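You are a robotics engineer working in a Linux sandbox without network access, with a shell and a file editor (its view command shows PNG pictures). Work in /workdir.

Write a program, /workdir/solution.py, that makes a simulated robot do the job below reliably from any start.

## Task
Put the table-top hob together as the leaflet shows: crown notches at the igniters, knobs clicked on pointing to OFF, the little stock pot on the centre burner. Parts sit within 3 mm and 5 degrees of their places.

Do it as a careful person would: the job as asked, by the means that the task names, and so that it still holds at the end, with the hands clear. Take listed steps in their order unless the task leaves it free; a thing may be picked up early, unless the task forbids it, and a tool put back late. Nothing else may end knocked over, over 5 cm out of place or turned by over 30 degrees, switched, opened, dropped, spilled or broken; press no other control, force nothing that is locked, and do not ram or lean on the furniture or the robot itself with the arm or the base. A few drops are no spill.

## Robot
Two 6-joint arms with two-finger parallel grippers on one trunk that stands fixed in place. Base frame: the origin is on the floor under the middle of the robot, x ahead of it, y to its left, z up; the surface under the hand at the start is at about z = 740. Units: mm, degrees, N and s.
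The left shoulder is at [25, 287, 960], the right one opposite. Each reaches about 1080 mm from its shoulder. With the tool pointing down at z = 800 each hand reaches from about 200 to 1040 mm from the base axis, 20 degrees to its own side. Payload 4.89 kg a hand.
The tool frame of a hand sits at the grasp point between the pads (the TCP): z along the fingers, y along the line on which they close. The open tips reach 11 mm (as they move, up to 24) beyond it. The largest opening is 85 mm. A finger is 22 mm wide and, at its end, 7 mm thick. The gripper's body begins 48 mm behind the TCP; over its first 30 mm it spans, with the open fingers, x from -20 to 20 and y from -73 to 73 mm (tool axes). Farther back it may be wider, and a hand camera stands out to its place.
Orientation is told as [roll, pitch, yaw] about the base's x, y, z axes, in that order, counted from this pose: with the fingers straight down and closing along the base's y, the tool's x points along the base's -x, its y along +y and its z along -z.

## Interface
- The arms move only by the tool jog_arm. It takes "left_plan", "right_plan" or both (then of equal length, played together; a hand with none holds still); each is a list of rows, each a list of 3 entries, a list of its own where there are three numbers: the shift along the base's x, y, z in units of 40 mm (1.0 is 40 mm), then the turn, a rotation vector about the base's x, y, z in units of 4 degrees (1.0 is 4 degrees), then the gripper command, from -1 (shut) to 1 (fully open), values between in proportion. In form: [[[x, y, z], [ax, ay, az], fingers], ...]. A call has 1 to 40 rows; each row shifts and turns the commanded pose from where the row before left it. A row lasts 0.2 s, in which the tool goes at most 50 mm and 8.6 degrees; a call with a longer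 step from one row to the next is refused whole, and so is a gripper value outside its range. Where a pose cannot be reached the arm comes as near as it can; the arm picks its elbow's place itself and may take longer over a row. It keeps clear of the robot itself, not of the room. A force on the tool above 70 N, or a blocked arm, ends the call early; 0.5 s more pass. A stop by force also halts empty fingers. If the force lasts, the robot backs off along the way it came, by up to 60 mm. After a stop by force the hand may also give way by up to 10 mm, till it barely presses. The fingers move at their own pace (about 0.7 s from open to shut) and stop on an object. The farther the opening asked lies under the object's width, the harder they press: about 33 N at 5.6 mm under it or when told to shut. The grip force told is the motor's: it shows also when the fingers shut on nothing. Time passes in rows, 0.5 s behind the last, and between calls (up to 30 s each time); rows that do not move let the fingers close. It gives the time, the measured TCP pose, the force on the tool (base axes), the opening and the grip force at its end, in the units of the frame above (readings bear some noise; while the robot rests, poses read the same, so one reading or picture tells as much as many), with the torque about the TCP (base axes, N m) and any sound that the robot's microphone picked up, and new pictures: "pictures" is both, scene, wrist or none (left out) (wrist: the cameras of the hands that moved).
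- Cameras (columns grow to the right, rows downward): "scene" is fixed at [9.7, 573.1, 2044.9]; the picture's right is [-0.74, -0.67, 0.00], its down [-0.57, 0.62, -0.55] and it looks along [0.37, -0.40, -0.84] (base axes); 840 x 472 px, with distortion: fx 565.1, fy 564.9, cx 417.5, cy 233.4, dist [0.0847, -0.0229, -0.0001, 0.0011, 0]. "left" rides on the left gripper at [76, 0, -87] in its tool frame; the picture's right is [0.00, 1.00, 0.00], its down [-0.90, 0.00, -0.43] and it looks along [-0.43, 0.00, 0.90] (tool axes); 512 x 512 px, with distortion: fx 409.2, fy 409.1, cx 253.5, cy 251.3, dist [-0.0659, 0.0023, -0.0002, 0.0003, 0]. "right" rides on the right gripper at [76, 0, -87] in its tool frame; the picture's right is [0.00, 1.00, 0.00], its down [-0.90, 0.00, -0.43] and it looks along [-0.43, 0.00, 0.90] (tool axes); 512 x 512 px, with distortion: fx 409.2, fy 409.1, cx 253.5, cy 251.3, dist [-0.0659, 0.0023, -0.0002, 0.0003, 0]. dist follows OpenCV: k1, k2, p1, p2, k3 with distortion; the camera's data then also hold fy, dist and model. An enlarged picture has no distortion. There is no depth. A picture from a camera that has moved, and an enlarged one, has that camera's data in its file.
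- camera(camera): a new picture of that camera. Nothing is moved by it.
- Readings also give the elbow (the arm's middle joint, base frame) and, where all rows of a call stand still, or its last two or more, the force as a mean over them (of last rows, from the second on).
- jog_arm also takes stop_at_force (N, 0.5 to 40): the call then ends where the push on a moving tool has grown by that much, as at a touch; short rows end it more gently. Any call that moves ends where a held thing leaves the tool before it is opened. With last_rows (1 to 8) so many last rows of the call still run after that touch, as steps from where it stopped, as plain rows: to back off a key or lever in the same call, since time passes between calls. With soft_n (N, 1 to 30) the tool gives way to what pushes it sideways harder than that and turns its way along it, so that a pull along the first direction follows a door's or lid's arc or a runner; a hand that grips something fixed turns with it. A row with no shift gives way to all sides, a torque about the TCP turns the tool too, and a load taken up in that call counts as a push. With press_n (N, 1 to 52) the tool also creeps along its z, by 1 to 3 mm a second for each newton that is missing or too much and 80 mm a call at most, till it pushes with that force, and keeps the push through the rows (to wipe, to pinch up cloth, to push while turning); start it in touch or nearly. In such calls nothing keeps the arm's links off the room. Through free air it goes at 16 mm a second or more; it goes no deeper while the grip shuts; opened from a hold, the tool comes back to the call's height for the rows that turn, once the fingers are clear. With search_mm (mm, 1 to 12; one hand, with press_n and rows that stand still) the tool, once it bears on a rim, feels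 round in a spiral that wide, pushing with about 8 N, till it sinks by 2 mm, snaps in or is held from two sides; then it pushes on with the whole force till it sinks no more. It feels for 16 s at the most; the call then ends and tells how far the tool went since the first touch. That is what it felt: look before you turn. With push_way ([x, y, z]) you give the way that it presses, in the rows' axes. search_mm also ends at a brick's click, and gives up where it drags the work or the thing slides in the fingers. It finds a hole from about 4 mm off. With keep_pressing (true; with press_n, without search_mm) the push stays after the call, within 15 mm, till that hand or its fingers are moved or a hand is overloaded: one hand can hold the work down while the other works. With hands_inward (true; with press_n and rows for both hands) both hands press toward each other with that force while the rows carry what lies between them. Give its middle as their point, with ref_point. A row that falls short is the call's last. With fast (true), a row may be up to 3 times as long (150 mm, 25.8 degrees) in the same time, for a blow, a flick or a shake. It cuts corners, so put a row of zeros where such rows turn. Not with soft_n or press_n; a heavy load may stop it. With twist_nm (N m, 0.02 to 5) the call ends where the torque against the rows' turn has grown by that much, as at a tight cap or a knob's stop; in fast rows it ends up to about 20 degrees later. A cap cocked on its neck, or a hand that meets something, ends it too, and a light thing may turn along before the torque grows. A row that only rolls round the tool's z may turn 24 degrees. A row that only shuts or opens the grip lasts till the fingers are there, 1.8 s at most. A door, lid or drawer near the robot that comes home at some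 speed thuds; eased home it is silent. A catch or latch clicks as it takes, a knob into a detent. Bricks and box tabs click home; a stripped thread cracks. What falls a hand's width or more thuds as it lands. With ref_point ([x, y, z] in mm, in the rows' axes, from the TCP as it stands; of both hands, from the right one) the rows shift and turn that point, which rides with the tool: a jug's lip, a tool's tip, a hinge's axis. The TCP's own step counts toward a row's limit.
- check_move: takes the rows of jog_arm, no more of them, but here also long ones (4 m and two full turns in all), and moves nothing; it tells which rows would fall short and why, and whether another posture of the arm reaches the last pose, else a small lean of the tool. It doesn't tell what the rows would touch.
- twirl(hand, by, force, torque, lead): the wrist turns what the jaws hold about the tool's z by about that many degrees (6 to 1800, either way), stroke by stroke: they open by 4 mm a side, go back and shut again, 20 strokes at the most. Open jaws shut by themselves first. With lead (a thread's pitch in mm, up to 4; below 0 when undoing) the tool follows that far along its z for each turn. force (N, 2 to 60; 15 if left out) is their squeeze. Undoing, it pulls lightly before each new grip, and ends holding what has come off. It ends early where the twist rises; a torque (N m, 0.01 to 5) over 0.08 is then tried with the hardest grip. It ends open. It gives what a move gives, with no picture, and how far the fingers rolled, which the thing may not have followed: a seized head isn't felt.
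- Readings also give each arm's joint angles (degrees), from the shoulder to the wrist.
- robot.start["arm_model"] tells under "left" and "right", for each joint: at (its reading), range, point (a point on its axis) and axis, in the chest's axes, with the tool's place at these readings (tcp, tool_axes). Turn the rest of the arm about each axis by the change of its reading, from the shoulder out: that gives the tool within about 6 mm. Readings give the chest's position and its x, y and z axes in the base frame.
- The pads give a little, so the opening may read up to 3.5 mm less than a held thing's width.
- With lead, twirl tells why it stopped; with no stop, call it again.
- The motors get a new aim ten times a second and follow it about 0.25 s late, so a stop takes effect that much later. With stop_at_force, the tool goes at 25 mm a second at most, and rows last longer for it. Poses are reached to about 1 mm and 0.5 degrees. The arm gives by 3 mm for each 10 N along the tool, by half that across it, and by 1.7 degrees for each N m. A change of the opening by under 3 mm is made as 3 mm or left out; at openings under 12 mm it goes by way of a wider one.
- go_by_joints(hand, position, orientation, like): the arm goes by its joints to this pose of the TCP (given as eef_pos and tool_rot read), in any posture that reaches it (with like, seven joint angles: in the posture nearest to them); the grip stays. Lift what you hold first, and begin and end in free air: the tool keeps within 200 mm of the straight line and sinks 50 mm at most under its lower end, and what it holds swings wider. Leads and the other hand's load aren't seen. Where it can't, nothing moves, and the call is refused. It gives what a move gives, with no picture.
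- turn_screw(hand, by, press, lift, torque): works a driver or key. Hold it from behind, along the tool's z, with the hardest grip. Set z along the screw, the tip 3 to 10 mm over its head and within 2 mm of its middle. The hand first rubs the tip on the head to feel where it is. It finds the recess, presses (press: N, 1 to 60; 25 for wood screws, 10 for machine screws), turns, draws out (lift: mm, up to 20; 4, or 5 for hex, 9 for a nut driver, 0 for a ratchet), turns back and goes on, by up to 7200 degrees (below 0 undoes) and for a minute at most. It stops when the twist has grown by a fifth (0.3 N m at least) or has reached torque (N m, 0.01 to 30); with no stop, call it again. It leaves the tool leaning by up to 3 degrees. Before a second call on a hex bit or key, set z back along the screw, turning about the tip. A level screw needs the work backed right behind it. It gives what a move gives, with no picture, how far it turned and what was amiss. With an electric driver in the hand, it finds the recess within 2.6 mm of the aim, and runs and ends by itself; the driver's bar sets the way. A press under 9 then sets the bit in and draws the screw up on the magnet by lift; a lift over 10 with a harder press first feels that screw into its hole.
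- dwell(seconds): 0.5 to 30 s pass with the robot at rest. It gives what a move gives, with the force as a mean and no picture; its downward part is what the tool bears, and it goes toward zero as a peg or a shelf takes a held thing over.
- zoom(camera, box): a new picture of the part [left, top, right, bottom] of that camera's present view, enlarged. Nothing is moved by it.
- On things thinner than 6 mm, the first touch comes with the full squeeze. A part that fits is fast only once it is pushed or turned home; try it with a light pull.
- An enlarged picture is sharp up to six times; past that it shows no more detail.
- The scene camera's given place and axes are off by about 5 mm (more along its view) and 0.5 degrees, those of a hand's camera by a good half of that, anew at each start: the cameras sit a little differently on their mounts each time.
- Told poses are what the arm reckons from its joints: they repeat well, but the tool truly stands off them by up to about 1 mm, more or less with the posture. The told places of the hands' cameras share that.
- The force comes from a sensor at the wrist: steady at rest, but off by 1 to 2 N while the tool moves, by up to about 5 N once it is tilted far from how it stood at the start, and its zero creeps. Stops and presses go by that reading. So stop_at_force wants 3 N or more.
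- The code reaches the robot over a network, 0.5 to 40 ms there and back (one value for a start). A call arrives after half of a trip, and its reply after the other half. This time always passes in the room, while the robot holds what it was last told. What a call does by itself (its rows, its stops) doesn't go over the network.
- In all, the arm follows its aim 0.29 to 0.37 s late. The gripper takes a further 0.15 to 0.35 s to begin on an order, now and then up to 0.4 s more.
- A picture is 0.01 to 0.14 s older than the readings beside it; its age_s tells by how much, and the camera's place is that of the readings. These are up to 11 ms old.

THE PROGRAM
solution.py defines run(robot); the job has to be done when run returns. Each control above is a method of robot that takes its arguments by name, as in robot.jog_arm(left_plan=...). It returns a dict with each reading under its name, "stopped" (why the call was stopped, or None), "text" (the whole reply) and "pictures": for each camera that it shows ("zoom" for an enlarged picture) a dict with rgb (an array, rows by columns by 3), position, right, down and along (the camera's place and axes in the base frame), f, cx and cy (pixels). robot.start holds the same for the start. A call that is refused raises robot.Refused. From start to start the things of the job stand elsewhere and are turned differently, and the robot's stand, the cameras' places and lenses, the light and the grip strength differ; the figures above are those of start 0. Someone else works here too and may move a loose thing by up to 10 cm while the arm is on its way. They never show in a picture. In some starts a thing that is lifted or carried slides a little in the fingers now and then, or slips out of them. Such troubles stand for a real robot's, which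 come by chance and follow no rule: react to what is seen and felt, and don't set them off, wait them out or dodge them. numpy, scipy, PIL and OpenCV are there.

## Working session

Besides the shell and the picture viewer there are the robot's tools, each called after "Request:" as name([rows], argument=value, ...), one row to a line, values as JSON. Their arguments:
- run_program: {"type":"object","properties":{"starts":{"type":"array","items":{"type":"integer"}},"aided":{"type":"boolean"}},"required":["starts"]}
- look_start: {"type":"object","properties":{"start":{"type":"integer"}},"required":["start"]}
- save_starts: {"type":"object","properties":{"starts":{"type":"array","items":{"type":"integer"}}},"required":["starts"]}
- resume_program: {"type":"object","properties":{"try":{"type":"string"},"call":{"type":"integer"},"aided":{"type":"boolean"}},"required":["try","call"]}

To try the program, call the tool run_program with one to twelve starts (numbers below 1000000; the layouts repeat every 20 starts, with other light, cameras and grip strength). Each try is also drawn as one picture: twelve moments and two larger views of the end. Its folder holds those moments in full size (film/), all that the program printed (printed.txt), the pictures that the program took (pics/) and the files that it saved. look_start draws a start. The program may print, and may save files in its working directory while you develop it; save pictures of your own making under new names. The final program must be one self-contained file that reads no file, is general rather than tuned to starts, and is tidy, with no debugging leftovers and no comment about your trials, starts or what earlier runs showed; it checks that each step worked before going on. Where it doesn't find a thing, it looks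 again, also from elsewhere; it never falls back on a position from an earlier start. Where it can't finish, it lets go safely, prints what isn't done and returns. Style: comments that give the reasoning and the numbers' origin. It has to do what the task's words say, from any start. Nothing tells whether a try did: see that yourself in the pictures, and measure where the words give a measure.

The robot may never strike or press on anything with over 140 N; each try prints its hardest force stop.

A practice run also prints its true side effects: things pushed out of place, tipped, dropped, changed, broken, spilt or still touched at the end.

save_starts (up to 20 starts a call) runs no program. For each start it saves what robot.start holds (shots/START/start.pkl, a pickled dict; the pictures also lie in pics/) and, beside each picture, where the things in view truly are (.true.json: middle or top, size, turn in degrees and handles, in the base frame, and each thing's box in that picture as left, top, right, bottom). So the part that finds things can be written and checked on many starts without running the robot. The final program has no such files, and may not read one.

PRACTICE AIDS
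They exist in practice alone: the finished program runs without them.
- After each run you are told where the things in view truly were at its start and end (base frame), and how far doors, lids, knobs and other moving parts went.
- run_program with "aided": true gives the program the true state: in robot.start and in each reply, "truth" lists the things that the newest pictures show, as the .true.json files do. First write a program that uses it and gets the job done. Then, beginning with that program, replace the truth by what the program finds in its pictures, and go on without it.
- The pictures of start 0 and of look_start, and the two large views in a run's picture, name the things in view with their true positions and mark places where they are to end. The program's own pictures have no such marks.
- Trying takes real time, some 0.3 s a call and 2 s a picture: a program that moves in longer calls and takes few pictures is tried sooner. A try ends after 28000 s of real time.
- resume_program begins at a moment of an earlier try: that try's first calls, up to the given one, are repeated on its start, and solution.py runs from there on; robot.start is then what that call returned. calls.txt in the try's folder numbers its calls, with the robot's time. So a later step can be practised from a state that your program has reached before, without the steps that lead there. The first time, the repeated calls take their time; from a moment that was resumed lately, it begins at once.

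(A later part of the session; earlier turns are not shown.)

```bash
cd /workdir; wc -l src/*.py dev/hooks.py; cat src/a_geom.py src/b_parts.py
```

```text
  195 src/a_geom.py
  254 src/b_parts.py
  159 src/c_vision.py
  178 src/d_arm.py
  101 src/e_find.py
  313 src/f_bench.py
  311 src/g_work.py
  114 dev/hooks.py
 1625 total
import collections
import contextlib
import copy
import functools

import cv2
import numpy as np
from scipy.spatial.transform import Rotation

# ---------------------------------------------------------------- poses (4 x 4 matrices)


def pose(at=(0, 0, 0), yaw=0.0, pitch=0.0, roll=0.0):
    out = np.eye(4)
    out[:3, :3] = Rotation.from_euler("xyz", [roll, pitch, yaw], degrees=True).as_matrix()
    out[:3, 3] = at
    return out


def nudge(change):
    """The pose for a shift (mm) and a rotation vector (degrees), six numbers in all."""
    out = np.eye(4)
    out[:3, :3] = Rotation.from_rotvec(change[3:], degrees=True).as_matrix()
    out[:3, 3] = change[:3]
    return out


def shifted(where, by):
    """The pose moved along the base's axes."""
    return pose(by) @ where


def inverse(where):
    return np.linalg.inv(where)


def apply(where, points):
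    return np.asarray(points, float) @ where[:3, :3].T + where[:3, 3]


def turn_between(start, end):
    return Rotation.from_matrix(end[:3, :3] @ start[:3, :3].T).as_rotvec(degrees=True)


def yaw_of(where):
    return np.degrees(np.arctan2(where[1, 0] - where[0, 1], where[0, 0] + where[1, 1]))


def tilt_of(where):
    return np.degrees(np.arccos(np.clip(where[2, 2], -1, 1)))


def wrap(angle, period=360.0):
    return (angle + period / 2) % period - period / 2


def apart(a, b):
    """Level distance between two poses."""
    return float(np.hypot(*(a[:2, 3] - b[:2, 3])))


def grid(*axes):
    return np.stack(np.meshgrid(*axes, indexing="ij"), -1).reshape(-1, len(axes)).astype(float)


def span(reach, step):
    """Values from -reach to reach with zero among them."""
    count = int(round(reach / step))
    return np.arange(-count, count + 1) * step


# ---------------------------------------------------------------- shapes


class Shape:
    """A rigid thing: points on its sharp edges, solids that hide them, and the room it takes."""

    def __init__(self):
        self.points = np.zeros((0, 3))
        self.tangents = np.zeros((0, 3))
        self.solids = []  # functions that tell which points lie inside
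        self.columns = []  # functions that tell how far points lie beside or over the thing
        self.radius = self.top = 0.0
        self.key = None  # the few edges that tell which way a nearly round thing is turned

    def edge(self, points, tangents):
        self.points = np.vstack([self.points, points])
        self.tangents = np.vstack([self.tangents, np.broadcast_to(tangents, np.shape(points))])
        return self

    def line(self, start, end, step=3.0):
        start, way = np.array(start, float), np.subtract(end, start)
        length = np.linalg.norm(way)
        count = max(2, int(length / step))
        return self.edge(start + np.outer((np.arange(count) + 0.5) / count, way), way / length)

    def circle(self, radius, z, at=(0, 0), gap=0.0):
        """A level circle, left open by gap mm to either side of the +x direction."""
        count = int(np.clip(4 * radius, 32, 140))
        angle = (np.arange(count) + 0.5) * 2 * np.pi / count
        angle = angle[(np.cos(angle) < 0) | (radius * np.abs(np.sin(angle)) >= gap)]
        cos, sin, zero = np.cos(angle), np.sin(angle), 0 * angle
        return self.edge(np.c_[at[0] + radius * cos, at[1] + radius * sin, z + zero],
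                         np.c_[-sin, cos, zero])

    def body(self, inside, column, radius, top):
        self.solids.append(inside)
        self.columns.append(column)
        self.radius, self.top = max(self.radius, radius), max(self.top, top)
        return self

    def lathe(self, outline, at=(0, 0)):
        """A turned solid with this (radius, height) outline."""
        outline = np.array(outline, float)
        mask = np.zeros(np.ceil(outline.max(0)[::-1] * 5).astype(int) + 2, np.uint8)
        cv2.fillPoly(mask, [np.round(outline * 5).astype(np.int32)], 1)
        mask = cv2.erode(mask, np.ones((3, 3), np.uint8))
        ends = np.stack([outline, np.roll(outline, 1, 0)])
        inner, (outer, top) = ends[..., 0].min(0), ends.max(0).T

        def radius_of(points):
            return np.hypot(points[..., 0] - at[0], points[..., 1] - at[1])

        def inside(points):
            row = np.clip(np.round(points[..., 2] * 5), -1, mask.shape[0] - 1).astype(int)
            col = np.minimum(np.round(radius_of(points) * 5), mask.shape[1] - 1).astype(int)
            return mask[row, col] > 0

        def column(points):
            radius = radius_of(points)[:, None]
            return np.maximum(np.maximum(inner - radius, radius - outer), points[:, 2:] - top).min(1)

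        return self.body(inside, column, np.hypot(*at) + outer.max(), top.max())

    def block(self, corner, other):
        low, high = np.minimum(corner, other), np.maximum(corner, other)
        return self.body(lambda p: ((p > low + 0.2) & (p < high - 0.2)).all(-1),
                         lambda p: np.maximum((low - p)[:, :2].max(1), (p - high).max(1)),
                         np.hypot(*np.maximum(-low, high)[:2]), high[2])

    def slab(self, corners, top):
        """A flat convex solid with these corners, listed anticlockwise."""
        sides = np.roll(corners, -1, 0) - corners
        normals = sides[:, ::-1] * [1, -1] / np.linalg.norm(sides, axis=1, keepdims=True)

        def column(points):
            beside = (points[..., :2] @ normals.T - (normals * corners).sum(1)).max(-1)
            return np.maximum(beside, points[..., 2] - top)

        return self.body(lambda p: column(p) < -0.2, column, np.hypot(*corners.T).max(), top)

    def add(self, other, where=np.eye(4), edges=True):
        """Takes in another shape that stands upright at the given pose."""
        if edges:
            self.edge(apply(where, other.points), other.tangents @ where[:3, :3].T)
        back = inverse(where)
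        for inside, column in zip(other.solids, other.columns):
            self.body(lambda p, test=inside: test(apply(back, p)),
                      lambda p, test=column: test(apply(back, p)),
                      other.radius + np.hypot(*where[:2, 3]), other.top + where[2, 3])
        return self

    def only(self, keep):
        """The same shape with some of its edge points."""
        other = copy.copy(self)
        other.points, other.tangents = self.points[keep], self.tangents[keep]
        return other

    def thinned(self, most):
        return self.only(np.linspace(0, len(self.points) - 1, min(most, len(self.points))).astype(int))

    def keyed(self, first):
        self.key = self.only(slice(first, None))
        return self

    def seen_from(self, eye):
        """Which edge points have a free line of sight to the eye (given in the shape's frame)."""
        ways = eye - self.points
        ways /= np.linalg.norm(ways, axis=1, keepdims=True)
        rise = self.top - self.points[:, 2].min()
        steps = np.arange(0.6, 1.0 + rise / max(np.median(ways[:, 2]), 0.4), 0.8)
        rays = self.points[:, None] + ways[:, None] * steps[:, None]
        free = np.ones(len(ways), bool)
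        for inside in self.solids:
            free[free] = ~inside(rays[free]).any(1)
        return free

    def gaps(self, points, most=30.0):
        """How far each point is from the thing. The hand comes from above, so overhangs count as solid."""
        gaps = np.full(len(points), most)
        near = np.flatnonzero((np.hypot(points[:, 0], points[:, 1]) < self.radius + most)
                              & (points[:, 2] < self.top + most))
        for column in self.columns if len(near) else ():
            gaps[near] = np.minimum(gaps[near], column(points[near]))
        return gaps


# ---------------------------------------------------------------- the kit
# All sizes are mm, measured in enlarged hand-camera pictures. A part's frame lies in the middle of
# its foot, with z up and x toward its notch or pointer. The hob's frame lies on its plate at the
# centre burner, with x toward the igniters and y toward the small burner.

TABLE = 740.0
TRAY = 9.0  # the felt lies this far over the table
PLATE = 63.0  # and the hob's plate this far
PITCH = 167.0  # from burner to burner, and from spindle to spindle
PANEL = -145.0  # x of the spindles
NOTCH = 5.3  # half the width of a crown's notch


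def cup(radius, bore, height, at=(0, 0)):
    """A burner's cup: a tube with a 4 x 3 mm cone at its foot and a 1 mm lead-in."""
    rims = [(radius + 4, 0), (radius, 3.1), (radius, height), (bore + 1, height), (bore, height - 1)]
    shape = Shape().lathe(rims + [(bore, 0)], at)
    for r, z in rims:
        shape.circle(r, z, at)
    return shape


def collar():
    """The black collar with the spindle on it."""
    rims = [(11.95, 0), (11.95, 7.8), (11, 8.8), (2, 19)]
    shape = Shape().lathe([(0, 0)] + rims[:3] + [(3, 8.8), (3, 17.5), (2, 19), (0, 19)])
    for r, z in rims:
        shape.circle(r, z)
    return shape


def bar(shape, corner, other, lower_edges=True, step=4.0):
    """Adds a level bar and its long edges."""
    (x0, y0, z0), (x1, y1, z1) = corner, other
    for z in (z0, z1) if lower_edges else (z1,):
        if abs(x1 - x0) > abs(y1 - y0):
            shape.line((x0, y0, z), (x1, y0, z), step).line((x0, y1, z), (x1, y1, z), step)
        else:
            shape.line((x0, y0, z), (x0, y1, z), step).line((x1, y0, z), (x1, y1, z), step)
    return shape.block(corner, other)


CUPS = {"small": (19, 14, 10, (0, PITCH)), "medium": (24, 19, 10, (0, -PITCH)),
        "big": (45, 40, 10, (0, 0)), "inner": (14, 9, 15, (0, 0))}
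RAILS = [((-105, -250, 0), (-101.3, 250, 6)), ((101, -250, 0), (112, 250, 6))] + [
    ((-101, side * inner, 0), (101, side * outer, 6))
    for side in (-1, 1) for inner, outer in ((91, 94.8), (238.6, 250))]
SPINDLES = [pose((PANEL, side * PITCH, 0)) for side in (1, 0, -1)]


def hob_shape():
    shape = Shape().block((-177.5, -250, -PLATE), (112, 250, 0))
    for name, (radius, _, _, (x, y)) in CUPS.items():
        shape.add(cup(*CUPS[name]))
        if name != "inner":
            shape.lathe([(0, 0), (2.5, 0), (2.5, 18.5), (0, 18.5)], (x + radius + 6, y))  # the igniter
    for where in SPINDLES:
        shape.add(collar(), where)
    for rail in RAILS:
        bar(shape, *rail, step=10.0)
    return shape.line((-177.5, -245, 0), (-177.5, 245, 0), 8.0)


def pocket(y):
    """The rails round the grate whose middle is at this y, and the collar before them."""
    shape = Shape().add(collar(), SPINDLES[1])
    for corner, other in RAILS:
        bar(shape, np.subtract(corner, (0, y, 0)), np.subtract(other, (0, y, 0)), step=2.0)
    return shape.only(np.abs(shape.points[:, 1]) < 100)


def leaflet_shape():
    """The room to leave for the leaflet, which leans back by 30 degrees behind the grates."""
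    shape = Shape()
    for rise in range(0, 300, 50):
        shape.block((365 + 0.55 * rise, -260, -PLATE), (600, 260, rise + 50 - PLATE))
    return shape


def crown_shape(spigot, bore, head, skirt=None, recess=None):
    """A 19 mm high crown: 6 mm of spigot, then the skirt with its notch, then the head."""
    mouth = recess or bore
    outer = [(skirt, 5.8), (skirt, 8), (head, 9.2)] if skirt else [(head, 6)]
    top = [(head - 0.15, 18.8), (mouth + 1, 19), (mouth, 18)]
    floor = [(recess, 10), (bore, 10)] if recess else []
    shape = Shape().lathe([(bore, 0), (spigot, 0), (spigot, 6)] + outer + top + floor)
    for r, z in outer:
        shape.circle(r, z, gap=NOTCH + 0.5 if skirt else 0)
    for r, z in top + floor[1:] + [(bore, 0)]:
        shape.circle(r, z)
    first = len(shape.points)
    for y in (-NOTCH, NOTCH) if skirt else ():
        shape.line((np.sqrt(head**2 - y**2) + 0.7, y, 9), (np.sqrt(skirt**2 - y**2) - 0.3, y, 8), 0.4)
    return shape.keyed(first) if skirt else shape


def cover_shape(radius, spigot, hole=0.0):
    """A cover: 6 mm of spigot under a slightly domed disc."""
    rims = [(radius - 0.15, 5.9), (radius, 10.7)] + ([(hole, 10.9), (hole, 0.4)] if hole else [])
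    shape = Shape().lathe([(hole, 0), (spigot, 0), (spigot, 6)] + rims[:2] + [(hole, 11.2)])
    for r, z in rims:
        shape.circle(r, z)
    return shape


def bezel_shape():
    """No edge at the foot: the wall mirrors whatever it stands on."""
    rims = [(22.5, 5.8), (21, 8), (12.45, 8), (12.45, 0.9)]
    shape = Shape().lathe([(22.5, 0)] + rims)
    for r, z in rims:
        shape.circle(r, z)
    return shape


def knob_shape():
    """A ribbed drum under a blade, whose +x half bears the dark pointer."""
    rims = [(18, 1), (18, 13), (15, 18)]
    shape = Shape().lathe([(0, 0), (17, 0)] + rims + [(0, 18)]).block((-17, -5, 17), (17, 5, 30))
    for r, z in rims:
        shape.circle(r, z)
    for angle in np.arange(16) * 22.5:
        rib = pose(yaw=angle)
        shape.edge(apply(rib, [(19, 0, 13)]), rib[:3, 1])
    for side in (-1, 1):
        shape.line((-15, side * 5, 29), (15, side * 5, 29), 1.5)
        shape.line((side * 16.9, -4, 29), (side * 16.9, 4, 29), 1.0)
        shape.line((-13, side * 5, 18), (13, side * 5, 18), 2.0)
    mark = [(1, -1.8, 30.5), (15.3, -1.8, 30.5), (15.3, 1.8, 30.5), (1, 1.8, 30.5)]
    first = len(shape.points)
    for start, end in zip(mark, mark[1:] + mark[:1]):
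        shape.line(start, end, 0.7)
    return shape.keyed(first)


def grate_bars(half, tip):
    """The frame's four bars and the four raised fingers, as pairs of corners."""
    frame, fingers = [], []
    for s in (-1, 1):
        frame += [((-98.7, s * (half - 7.3), 13.5), (98.7, s * (half - 0.2), 22.4)),
                  ((s * 91.5, 7.3 - half, 13.5), (s * 98.7, half - 7.3, 22.4))]
        fingers += [((s * tip, -3.1, 38), (s * 93.7, 3.1, 44.5)),
                    ((-3.1, s * tip, 38), (3.1, s * (half - 4.8), 44.5))]
    return frame, fingers


def grate_shape(half, tip, ringed):
    shape = Shape()
    frame, fingers = grate_bars(half, tip)
    for corners in frame:
        bar(shape, *corners)
    for corners in fingers:
        bar(shape, *corners, lower_edges=False, step=2.5)
    for s in (-tip, tip):
        shape.line((s, -2, 44.5), (s, 2, 44.5), 1.0).line((-2, s, 44.5), (2, s, 44.5), 1.0)
    for s in (-1, 1):  # the posts under the fingers
        shape.block((s * 86, -3.1, 22), (s * 98.3, 3.1, 39))
        shape.block((-3.1, s * (half - 13), 22), (3.1, s * (half - 0.5), 39))
    if ringed:
        rims = [(66.2, 32.8), (72.3, 32.8), (72.3, 41.1), (66.2, 41.1)]
        shape.lathe(rims)
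        for r, z in rims:
            shape.circle(r, z)
    return shape


def pot_shape():
    """Edges only at the rim, the floor and the handles: the wall mirrors the room."""
    rims = [(74.8, 3.4), (78.7, 124.8), (73.4, 121.9), (72, 4)]
    shape = Shape().lathe([(0, 0), (72, 0), (74.7, 3.4), (74.7, 120), (78.6, 124.8), (77, 126),
                           (73.4, 121.9), (73.4, 4), (0, 2)])
    for r, z in rims:
        shape.circle(r, z)
    for side in (-1, 1):
        shape.block((-16, side * 103, 108), (16, side * 109, 114))
        for x in (-28, 28):
            shape.block((x - 3, side * 72, 101), (x + 3, side * 98, 107))
        for edge in (-3.4, 3.4):
            shape.line((-13, side * 106 + edge, 111), (13, side * 106 + edge, 111), 1.5)
            for x in (-28, 28):
                shape.line((x + edge, side * 80, 103), (x + edge, side * 93, 104.5), 1.5)
    return shape


class Kind:
    """A sort of part.

    period is the turn after which it looks the same (0 for any). The fingers take it where it is
    width thick, with their tips at one of the spots, which may be swung round its axis by each of
    the yaws. Its colour shows from above on the circle skin (radius, height).
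    """

    def __init__(self, name, shape, period, width, spots, yaws=range(0, 360, 15), colour=None, skin=None):
        self.name, self.shape, self.period, self.colour = name, shape, period, colour
        self.width, self.spots, self.yaws = width, spots, yaws
        self.skin = Shape().circle(*skin).points if skin else None
        self.large = shape.radius > 80


def either_side(radius, z):
    return [(0, radius, z), (0, -radius, z)]


# The tips stay 2 mm over a crown's skirt. On the inner crown and the two middle covers they stay
# high, so that the fingers clear what is already there.
BIG_CROWN = Kind("big crown", crown_shape(39, 34, 49, 56), 360, 16, either_side(41, 11.5),
                 colour="brass", skin=(42, 19))
INNER_CROWN = Kind("inner crown", crown_shape(8, 4.5, 16.5, recess=11), 0, 33.2, [(0, 0, 10.5)],
                   colour="brass", skin=(14, 19))
MEDIUM_CROWN = Kind("medium crown", crown_shape(18, 14.5, 26.9, 32.5, 21), 360, 53.6, [(0, 0, 11.5)],
                    colour="brass", skin=(24.5, 19))
SMALL_CROWN = Kind("small crown", crown_shape(13, 9.5, 21.9, 29, 16), 360, 43.6, [(0, 0, 11.5)],
                   colour="brass", skin=(19.5, 19))
RING_COVER = Kind("ring cover", cover_shape(51, 33, 30), 0, 22, either_side(40, 5.8),
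                  colour="black", skin=(42, 11))
INNER_COVER = Kind("inner cover", cover_shape(19, 10), 0, 38, [(0, 0, 6)], colour="black", skin=(14, 11))
MEDIUM_COVER = Kind("medium cover", cover_shape(29, 20), 0, 57.6, [(0, 0, 2)], colour="black", skin=(24, 11))
SMALL_COVER = Kind("small cover", cover_shape(24, 15), 0, 48, [(0, 0, 2)], colour="black", skin=(19, 11))
# A grate is taken by the two ends of a raised finger: its weight then can't turn it in the grip.
CENTRE_GRATE = Kind("centre grate", grate_shape(89, 37.4, True), 180, 60.8, either_side(67.8, 30.5), (90, 270))
SIDE_GRATE = Kind("side grate", grate_shape(70, 34.3, False), 180, 63.7, either_side(66.2, 30.5), (90, 270))
BEZEL = Kind("bezel", bezel_shape(), 0, 45.4, [(0, 0, 1.2)], colour="steel", skin=(17, 8))
KNOB = Kind("knob", knob_shape(), 360, 10, [(0, 0, 19.5)], (0, 180), "brass", (12, 20))
POT = Kind("pot", pot_shape(), 180, 6.5, either_side(71.5, 93),
           [side + swing for side in (90, 270) for swing in range(-40, 41, 20)])


class Seat:
    """Where a part belongs on the hob, and the landmark under it that shows the exact spot."""

    def __init__(self, name, kind, x, y, z, *landmarks):
        self.name, self.kind, self.at = name, kind, pose((x, y, z))
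        self.landmark = Shape() if landmarks else None
        for shape, height in landmarks:
            self.landmark.add(shape, pose((0, 0, height - z)))
        self.thing = None


def seats():
    """In the leaflet's order. A spigot sinks 6 mm into the cup or crown under it."""
    crowns, covers = [], []
    for size, crown, cover in (("big", BIG_CROWN, RING_COVER), ("inner", INNER_CROWN, INNER_COVER),
                               ("medium", MEDIUM_CROWN, MEDIUM_COVER), ("small", SMALL_CROWN, SMALL_COVER)):
        radius, bore, height, (x, y) = CUPS[size]
        crowns.append(Seat(crown.name, crown, x, y, height - 6, (cup(radius, bore, height), 0)))
        covers.append(Seat(cover.name, cover, x, y, height + 7, (crown.shape, height - 6)))
    sides = (("left", PITCH), ("middle", 0), ("right", -PITCH))
    return (crowns + covers
            + [Seat(side + " grate", SIDE_GRATE if y else CENTRE_GRATE, 0, y, 0, (pocket(y), 0))
               for side, y in sides]
            + [Seat(side + " bezel", BEZEL, PANEL, y, 0, (collar(), 0)) for side, y in sides]
            + [Seat(side + " knob", KNOB, PANEL, y, 9, (collar(), 0), (BEZEL.shape, 0)) for side, y in sides]
            + [Seat("pot", POT, 0, 0, 45)])
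```

```bash
cd /workdir; cat src/c_vision.py
```

```text
# ---------------------------------------------------------------- seeing


class View:
    """An enlarged (so undistorted) picture, with the camera's corrected pose."""

    def __init__(self, picture, mount, blocked=None):
        self.rgb = picture["rgb"].astype(np.float32)
        self.size = np.array(self.rgb.shape[1::-1])
        self.f, self.centre = picture["f"], np.array([picture["cx"], picture["cy"]])
        self.told = np.eye(4)
        axes = np.column_stack([picture[key] for key in ("right", "down", "along")])
        self.told[:3, :3] = Rotation.from_matrix(axes).as_matrix()
        self.told[:3, 3] = picture["position"]
        self.pose = self.told @ mount
        self.smooth = cv2.GaussianBlur(self.rgb, (0, 0), 0.9)
        self.blocked = np.zeros(self.rgb.shape[:2], np.uint8) if blocked is None else blocked
        self.maps = {}

    def project(self, points, camera=None):
        local = apply(inverse(self.pose if camera is None else camera), points)
        return self.f * local[..., :2] / np.maximum(local[..., 2:], 1.0) + self.centre

    def on_level(self, pixels, z):
        """The points at height z that these pixels show."""
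        rays = np.c_[(pixels - self.centre) / self.f, np.ones(len(pixels))] @ self.pose[:3, :3].T
        return self.pose[:3, 3] + rays * (z - self.pose[2, 3]) / np.minimum(rays[:, 2:], -0.1)

    def scale(self, point):
        """Pixels per mm at that point."""
        return self.f / max(apply(inverse(self.pose), point)[2], 1.0)

    def cover(self, points):
        """Marks the outline of these points as hidden, with 3 pixels to spare."""
        hull = cv2.convexHull(np.clip(self.project(points), -9999, 9999).astype(np.int32))
        cv2.fillConvexPoly(self.blocked, hull, 1)
        cv2.polylines(self.blocked, [hull], True, 1, 7)

    def shows(self, pixels):
        inside = ((pixels > 3) & (pixels < self.size - 4)).all(-1)
        col, row = np.moveaxis(np.where(inside[..., None], pixels, 0).astype(int), -1, 0)
        return inside & (self.blocked[row, col] == 0)

    def sample(self, pixels):
        return cv2.remap(self.smooth, pixels.astype(np.float32), None, cv2.INTER_LINEAR,
                         borderMode=cv2.BORDER_REPLICATE)

    def edges_of(self, shape, where):
        """The shape's edge points that this picture shows: their indices, pixels and normals."""
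        pixels = self.project(apply(where, shape.points))
        keep = self.shows(pixels) & shape.seen_from(apply(inverse(where), self.pose[:3, 3]))
        way = self.project(apply(where, shape.points + 0.1 * shape.tangents)) - pixels
        normals = way[:, ::-1] * [1, -1] / (np.linalg.norm(way, axis=1, keepdims=True) + 1e-9)
        return np.flatnonzero(keep), pixels[keep], normals[keep]

    def crossings(self, pixels, normals, reach):
        """Edges met along each normal within reach pixels: offsets and strengths (0 to 1)."""
        offsets = span(reach + 2, 1.0)
        strip = self.sample(pixels[:, None] + normals[:, None] * offsets[:, None])
        slope = np.linalg.norm(strip[:, 2:] - strip[:, :-2], axis=2) / 2
        before, at, after = slope[:, :-2], slope[:, 1:-1], slope[:, 2:]
        peak = (at > before) & (at >= after)
        fine = 0.5 * (before - after) / np.minimum(before - 2 * at + after, -1e-6)
        # Contrast counts against the brightness there, so that black on dark felt is an edge too.
        contrast = at / (strip[:, 2:-2].mean(2) + 40)
        return offsets[2:-2] + np.clip(fine, -0.5, 0.5), peak * contrast**2 / (contrast**2 + 0.05**2)

    def edge_maps(self, spread):
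        """For each of 8 directions, how strong an edge of that direction lies within spread pixels."""
        if spread not in self.maps:
            blur = max(0.9, 0.45 * spread)
            image = np.log(cv2.GaussianBlur(self.rgb, (0, 0), blur) + 25)
            dx = cv2.Sobel(image, cv2.CV_32F, 1, 0) * (blur / 8)
            dy = cv2.Sobel(image, cv2.CV_32F, 0, 1) * (blur / 8)
            cos2, sin2 = (dx * dx - dy * dy).sum(2), (2 * dx * dy).sum(2)
            power = np.hypot(cos2, sin2) + 1e-9
            strength = power / (power + 0.035**2)
            disc = cv2.getStructuringElement(cv2.MORPH_ELLIPSE, (2 * spread + 1,) * 2)
            maps = []
            for angle in np.arange(8) * np.pi / 4:
                match = np.maximum(cos2 * np.cos(angle) + sin2 * np.sin(angle), 0) / power
                maps.append(cv2.dilate(np.round(250 * match**3 * strength).astype(np.uint8), disc))
            self.maps[spread] = np.array(maps)
        return self.maps[spread]


def scan(shape, view, poses, shifts, step, most=70):
    """Edge match (0 to 1) of the shape for each of the poses with each of the shifts."""
    maps = view.edge_maps(int(0.55 * step * view.scale(poses[0][:3, 3])))
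    free = np.pad(view.blocked[1:-1, 1:-1] == 0, 1).ravel()
    to_camera = inverse(view.pose)
    moves = (to_camera[:3, :3] @ shifts.T).astype(np.float32)
    some = shape.thinned(2 * most)
    scores = np.zeros((len(poses), len(shifts)), np.float32)
    for score, where in zip(scores, poses):
        seen = some.seen_from(apply(inverse(where), view.pose[:3, 3]))
        points = apply(where, some.points[seen])
        way = view.project(points + some.tangents[seen] @ where[:3, :3].T) - view.project(points)
        bins = np.round(np.arctan2(-way[:, 0], way[:, 1]) * 8 / np.pi).astype(int) % 8
        x, y, depth = apply(to_camera, points).T.astype(np.float32)[..., None] + moves[:, None]
        scale = np.float32(view.f) / depth
        col = np.clip(x * scale + np.float32(view.centre[0] + 0.5), 0, view.size[0] - 1).astype(np.int32)
        row = np.clip(y * scale + np.float32(view.centre[1] + 0.5), 0, view.size[1] - 1).astype(np.int32)
        index = row * np.int32(view.size[0]) + col
        shown = free[index]
        total = (maps.ravel()[index + bins[:, None] * free.size] * shown).sum(0) / 250
        # What is out of sight doesn't count against a place, as long as half of the shape shows.
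        score[:] = total / np.maximum(shown.sum(0), max(0.5 * len(points), 1))
    return scores


def fit(shape, where, views, loose, reach=1.5, mount_loose=(0,) * 6):
    """Pulls the shape's edges onto those in the pictures.

    loose tells how far the pose may give along and about the shape's own axes (mm, degrees), and
    reach how far off its edges may be at first. With mount_loose the camera's place on the hand
    gives too, and the views are corrected. Returns the pose and the share of edges found.
    """
    loose = np.r_[loose, mount_loose].astype(float)
    axes = np.eye(12)[loose > 0]
    hold = np.diag(loose[loose > 0] ** -2)
    start, cameras, change = where, [view.pose for view in views], np.zeros(len(axes))

    def pixels_at(view, camera, points, change):
        full = change @ axes
        return view.project(apply(start @ nudge(full[:6]), points), camera @ nudge(full[6:]))

    for widths in ((1.0, 0.7, 0.5, 0.35), (0.35, 0.25, 0.15, 0.1, 0.0, 0.0, 0.0)):
        base, sights = change.copy(), []
        for view, camera in zip(views, cameras):
            index, pixels, normals = view.edges_of(shape, where)
            if len(index) < 12:
                continue
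            pixel_reach = reach * view.scale(where[:3, 3])
            moved = [pixels_at(view, camera, shape.points[index], base + 0.01 * axis)
                     for axis in np.eye(len(axes))]
            slopes = ((np.array(moved) - pixels) * normals).sum(2).T / 0.01
            found = view.crossings(pixels, normals, 2 * widths[0] * pixel_reach + 3)
            sights.append((slopes, pixel_reach, *found))
        if not sights:
            return start, 0.0
        for width in widths:
            matrix, pull, hits = hold.copy(), -hold @ change, []
            for slopes, pixel_reach, offsets, strengths in sights:
                sigma = max(width * pixel_reach, 0.8)
                misses = offsets - (slopes @ (change - base))[:, None]
                weights = strengths * np.exp(-0.5 * (misses / sigma) ** 2)
                hits.append((strengths * (np.abs(misses) < 1.3)).max(1))
                # The 0.15 lets an edge that isn't there count as missing.
                weights /= (weights.sum(1, keepdims=True) + 0.15) * sigma**2
                matrix += slopes.T @ (weights.sum(1)[:, None] * slopes)
                pull += slopes.T @ (weights * misses).sum(1)
            change = change + np.linalg.solve(matrix, pull)
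        where = start @ nudge((change @ axes)[:6])
        for view, camera in zip(views, cameras):
            view.pose = camera @ nudge((change @ axes)[6:])
    return where, float(np.concatenate(hits).mean())
```

```bash
cd /workdir; cat src/d_arm.py src/e_find.py
```

```text
# ---------------------------------------------------------------- the arms
# A hand's frame lies at the TCP and is the one its tool_rot tells: z runs up the gripper, y along
# the closing line, and the camera stands out toward -x.

LENS = pose((-76, 0, 87), pitch=-25.5) @ pose(yaw=90, roll=180)  # the camera in the hand's frame
FULL = 85.0  # widest opening
STILL = (np.zeros(3), np.zeros(3))


class Hitch(Exception):
    """A step didn't go as it was meant to."""


def tip_depth(opening):
    """How far the tips reach past the TCP: 11 mm when open, and they swing on 57.5 mm links."""
    return np.sqrt(57.5**2 - (opening / 2 - 5.6) ** 2) - 33.2


def hand_boxes(opening):
    """The fingers and the rest of the gripper as boxes (x, y and z ranges)."""
    half, tip = opening / 2, -tip_depth(opening)
    finger = [((-11, 11), (half, half + 7), (tip, tip + 38)),  # pad
              ((-7.5, 7.5), (half + 7, half + 14), (tip + 7, tip + 40)),  # its back
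              ((-15, 15), (half - 1, half + 33), (tip + 38, tip + 62)),  # knuckle
              ((-20, 20), (half, max(half + 33, 62)), (tip + 46, 95))]  # links
    other = [(x, (-y[1], -y[0]), z) for x, y, z in finger]
    body = [((-20, 20), (-45, 45), (48, 150)), ((-38, 54), (-38, 38), (70, 150))]
    return finger + other, body + [((-96, -38), (-15, 15), (68, 110))]  # and the camera


@functools.cache
def hand_points(opening, step):
    """Points on the gripper's surface, step mm apart at the tips and farther apart higher up."""
    points = []
    for box in sum(hand_boxes(opening), []):
        across = step if box[2][0] < 0 else 2.5 * step
        axes = [np.linspace(low, high, 2 + int((high - low) / size))
                for (low, high), size in zip(box, (across, across, 3 * across))]
        block = grid(*axes)
        points.append(block[(np.abs(block[:, :, None] - np.array(box)) < 1e-6).any((1, 2))])
    return np.vstack(points)


def viewpoint(point, distance, yaw, tilt):
    """The hand's pose that aims its camera at the point, tilted from straight down."""
    return pose(point, yaw, -tilt) @ pose((0, 0, distance), yaw=90, roll=180) @ inverse(LENS)


class Arm:
    """One arm with its camera. Every move is reckoned from the measured pose."""

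    def __init__(self, robot, side):
        self.robot, self.side = robot, side
        self.sign = 1 if side == "left" else -1
        self.mount = np.eye(4)  # how the camera sits off its told place
        self.hob = None  # where this arm finds the hob; the two differ by up to a millimetre
        self.order = FULL  # the opening asked for
        self.load = None  # the thing in the fingers
        self.held = None  # its pose in the hand's frame
        self.origin = None  # and the hand's pose when it was taken up
        self.take_in(robot.start)
        model = robot.start["arm_model"][side]
        point, axis = np.array(model["point"]), np.array(model["axis"])
        flat = point - np.outer(point @ axis[1], axis[1])  # the joints in the arm's own plane
        self.base = np.array(robot.start["chest position"]) + point[0]
        self.offset = (point[6] - point[0]) @ axis[1]
        self.links = np.linalg.norm(flat[[3, 4, 6]] - flat[[1, 3, 4]], axis=1)
        self.hand = np.linalg.norm(model["tcp"] - point[6]) + 100  # 100 mm to the wrist's centre
        self.links[2] = np.linalg.norm(np.cross(point[6] - point[5], axis[6]))

    def take_in(self, reply):
        roll, pitch, yaw = reply[self.side + "_tool_rot"]
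        self.at = pose(reply[self.side + "_eef_pos"], yaw, pitch, roll)
        self.opening = reply[self.side + "_grip_width"]
        self.reply = reply
        return reply

    def posture(self, where):
        """For the elbow-up posture: heading of the arm's plane, wrist roll, and spare reach."""
        wrist = where[:3, 3] + self.hand * where[:3, 2] - self.base
        radius = max(np.hypot(*wrist[:2]), abs(self.offset) + 1)
        heading = np.arctan2(wrist[1], wrist[0]) - np.arcsin(self.offset / radius)
        across = np.array([-np.sin(heading), np.cos(heading), 0])
        outward = np.cross(across, where[:3, 2])
        outward /= np.linalg.norm(outward)
        stretch = np.linalg.norm(wrist - self.links[2] * outward - self.offset * across)
        roll = np.arctan2(-outward @ where[:3, 1], outward @ where[:3, 0])
        # Under 170 mm the elbow is folded to its stop; within 330 mm the wrist meets the other shoulder.
        neighbour = np.hypot(wrist[0], wrist[1] + 2 * self.base[1])
        spare = min(self.links[:2].sum() - stretch, stretch - 170, neighbour - 330)
        return np.degrees(heading), np.degrees(roll), spare

    def reaches(self, where, spare=8.0):
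        """The last joint ends at 175 degrees, and a nearly straight elbow moves badly."""
        _, roll, left_over = self.posture(where)
        return abs(roll) < 170 - spare and left_over > spare

    def spin(self, start, end):
        """The turn about the hand's axis between two poses, the way round that the wrist can go."""
        return sum(self.posture(end)[:2]) - sum(self.posture(start)[:2])

    def steps(self, start, end, stride):
        """Poses along a straight line, eased in and out."""
        spin = self.spin(start, end)
        rest = turn_between(start, end @ pose(yaw=-spin))
        way = end[:3, 3] - start[:3, 3]
        rows = max(np.linalg.norm(way) / stride, (abs(spin) + np.linalg.norm(rest)) / 8.0)
        count = int(np.ceil(rows)) + (2 if rows > 1 else 0) or 1
        pace = np.minimum(np.minimum(np.arange(count), np.arange(count)[::-1]) + 1, 3)
        poses = []
        for share in np.cumsum(pace) / pace.sum():
            where = nudge(np.r_[0, 0, 0, share * rest]) @ start @ pose(yaw=share * spin)
            where[:3, 3] = start[:3, 3] + share * way
            poses.append(where)
        return poses

    def jog(self, rows, **options):
        plan = [[[float(v) / 40 for v in shift], [float(v) / 4 for v in turn],
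                 float(np.clip(2 * self.order / FULL - 1, -1, 1))] for shift, turn in rows]
        try:
            return self.take_in(self.robot.jog_arm(**{self.side + "_plan": plan}, pictures="none", **options))
        except self.robot.Refused as refusal:
            raise Hitch(f"the move was refused ({refusal})") from None

    def feel(self, *targets, stride=45.0, **options):
        """Through these poses in turn. Returns why it was stopped, or None."""
        poses = [self.at]
        for target in targets:
            if target is targets[-1] or not np.allclose(target, poses[-1], atol=0.01):
                # A row of rest, since the arm runs 0.3 s behind and would cut the corner.
                poses += self.steps(poses[-1], target, stride) + [target]
        rows = [(b[:3, 3] - a[:3, 3], turn_between(a, b)) for a, b in zip(poses, poses[1:])]
        for first in range(0, len(rows), 40):
            stopped = self.jog(rows[first:first + 40], **options)["stopped"]
            if stopped:
                return stopped
        return None

    def move(self, *targets, **options):
        """The same where nothing should be in the way. After a press the aim lags, hence two goes."""
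        for way in (targets, targets[-1:]):
            stopped = self.feel(*way, **options)
            if stopped:
                raise Hitch(stopped)
            if self.miss(way[-1]) < 4:
                return
        raise Hitch("the hand fell short")

    def miss(self, target):
        return np.linalg.norm(self.at[:3, 3] - target[:3, 3])

    def rise(self, by, **options):
        """Straight up or down, till something stops it."""
        return self.feel(shifted(self.at, (0, 0, by)), **options)

    def grip(self, opening):
        self.order = opening
        self.jog([STILL] * 2)

    def picture(self, point, radius):
        """An enlarged picture that shows radius mm around the point, with the fingers masked."""
        lens = self.robot.start["pictures"][self.side]
        x, y, depth = apply(inverse(self.at @ LENS @ self.mount), point)
        side = lens["rgb"].shape[0]
        half = np.clip(lens["f"] * radius / max(depth, 1.0), side / 12, side / 2)  # sharp to 6 times
        middle = np.array([lens["cx"], lens["cy"]]) + lens["f"] * np.array([x, y]) / max(depth, 1.0)
        corner = np.round(np.clip(middle - half, 0, side - int(2 * half))).astype(int)
        box = [int(v) for v in (*corner, *(corner + int(2 * half)))]
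        view = View(self.robot.zoom(camera=self.side, box=box)["pictures"]["zoom"], self.mount)
        for ranges in hand_boxes(self.opening)[0]:
            view.cover(apply(self.at, grid(*ranges)))
        return view

    def close_up(self, kind, where):
        """At 4 to 5 pixels a millimetre, which is as true as the shapes are."""
        return self.picture(apply(where, (0, 0, kind.shape.top / 2)), max(55, 1.2 * kind.shape.radius))


# ---------------------------------------------------------------- finding the parts


def coloured(rgb, colour):
    """Which pixels could be of that colour. Brass and steel are white where they mirror a lamp."""
    red, green, blue = np.moveaxis(rgb, -1, 0)
    if colour == "felt":
        return (green > 1.08 * red) & (green > 1.15 * blue) & (green > 25)
    warm = red > 0.93 * green
    if colour == "black":
        return warm & (red < 90) & (blue > 0.33 * red)
    if colour == "brass":
        return warm & (red > 40) & ((blue < 0.42 * red) | (red > 200))
    return warm & (red > 55) & (blue > 0.52 * red)


def colour_share(kind, view, where, shifts=np.zeros((1, 3))):
    """For each shift, the share of the part's top that has the right colour."""
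    if kind.colour is None:
        return np.ones(len(shifts))
    pixels = view.project(apply(where, kind.skin[::4]) + shifts[:, None])
    col, row = np.moveaxis(np.clip(pixels + 0.5, 0, view.size - 1).astype(int), -1, 0)
    shown = view.shows(pixels)
    right = coloured(view.smooth, kind.colour)[row, col] & shown
    return (right.sum(1) + 0.5) / (shown.sum(1) + 0.5)


def leanings(most):
    """Upright, and leaning every way in steps of some 10 degrees."""
    return [nudge(np.r_[0, 0, 0, pose(yaw=way)[:3, 0] * tilt]) for tilt in np.arange(0, most + 1, 10)
            for way in np.linspace(0, 360, 1 + int(0.55 * tilt), endpoint=False)]


def candidates(kind, view, places, step, count):
    """The best few of these places for an upright part, roughly posed."""
    places = places[view.shows(view.project(places))]
    if not len(places):
        return []
    middle = places.mean(0)
    turn = {KNOB: 30}.get(kind, 4 if kind.large else 360)
    poses = [pose(middle, yaw) for yaw in np.arange(0, 180, turn)]
    shares = colour_share(kind, view, poses[0], places - middle)
    places, shares = places[shares > 0.4], shares[shares > 0.4]
    scores = scan(kind.shape, view, poses, places - middle, step) * shares
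    best, found = scores.max(0), []
    while len(found) < count and best.max(initial=0) > 0.25:
        index = best.argmax()
        found.append(shifted(poses[scores[:, index].argmax()], places[index] - middle))
        best[np.hypot(*(places - places[index])[:, :2].T) < 0.6 * kind.shape.radius] = 0
    return found


def at_depth(kind, rough, views):
    """Slides a guess along the first picture's line of sight till the second picture agrees."""
    ray = apply(rough, (0, 0, kind.shape.top / 2)) - views[0].pose[:3, 3]
    shifts = np.outer(span(40, 2), ray / np.linalg.norm(ray))[:, None] + grid(span(4, 2), span(4, 2), [0])
    shifts = shifts.reshape(-1, 3)
    return shifted(rough, shifts[sum(scan(kind.shape, view, [rough], shifts, 3) for view in views).argmax()])


def refine(kind, rough, views, slack):
    """The pose of a part that is within slack mm of rough, however it is turned or leans."""
    middle = pose((0, 0, kind.shape.top / 2))
    centre = (rough @ middle)[:3, 3]
    step = max(slack / 3, 1.0 / views[0].scale(centre))
    shifts = grid(span(slack, step), span(slack, step), span(slack, 1.5 * step))
    if kind.large:
        leans, yaws = [np.eye(4)], yaw_of(rough) + span(4, 1)
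    else:
        leans, yaws = leanings(30), np.arange(0, 180, 15) if kind is KNOB else [yaw_of(rough)]
    poses = [pose(centre) @ lean @ pose(yaw=yaw) @ inverse(middle) for lean in leans for yaw in yaws]
    scores = sum(scan(kind.shape, view, poses, shifts, step) for view in views)
    best = scores.max(1)
    tries = []
    for index in {best[:len(yaws)].argmax(), *np.argsort(-best)[:2]}:
        where = shifted(poses[index], shifts[scores[index].argmax()])
        give = 2 if kind.large else 4
        loose = (step, step, step, give, give, give if kind.period else 0)
        tries.append(fit(kind.shape, where, views, loose, max(step, 1.5)))
    # Most parts lie flat, so a lean has to show in the edges.
    where, support = max(tries, key=lambda tried: tried[1] - 0.002 * tilt_of(tried[0]))
    if kind.shape.key:
        poses = [where @ pose(yaw=yaw) for yaw in np.arange(0, 360, 100 / kind.shape.radius / 2)]
        scores = sum(scan(kind.shape.key, view, poses, np.zeros((1, 3)), 0.8) for view in views)
        where, support = fit(kind.shape, poses[scores.argmax()], views, (1, 1, 1, 2, 2, 3), 1.0)
    return where, support * min(1.0, 1.4 * np.mean([colour_share(kind, view, where) for view in views]))


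def felt_patches(view):
    """The trays, as far as this picture shows them; their 4 mm rims are taken in."""
    mask = (coloured(view.smooth, "felt") & (view.blocked == 0)).astype(np.uint8)
    mask = cv2.morphologyEx(mask, cv2.MORPH_OPEN, np.ones((5, 5), np.uint8))
    patches = []
    for contour in cv2.findContours(mask, cv2.RETR_EXTERNAL, cv2.CHAIN_APPROX_SIMPLE)[0]:
        if cv2.contourArea(contour) > 3000:
            corners = view.on_level(contour[:, 0], TABLE + TRAY)[:, None, :2] + grid((-4, 4), (-4, 4))
            hull = cv2.convexHull(corners.reshape(-1, 2).astype(np.float32))
            patches.append(Shape().slab(cv2.approxPolyDP(hull, 1.0, True)[:, 0], TABLE + TRAY + 1))
    return patches
```

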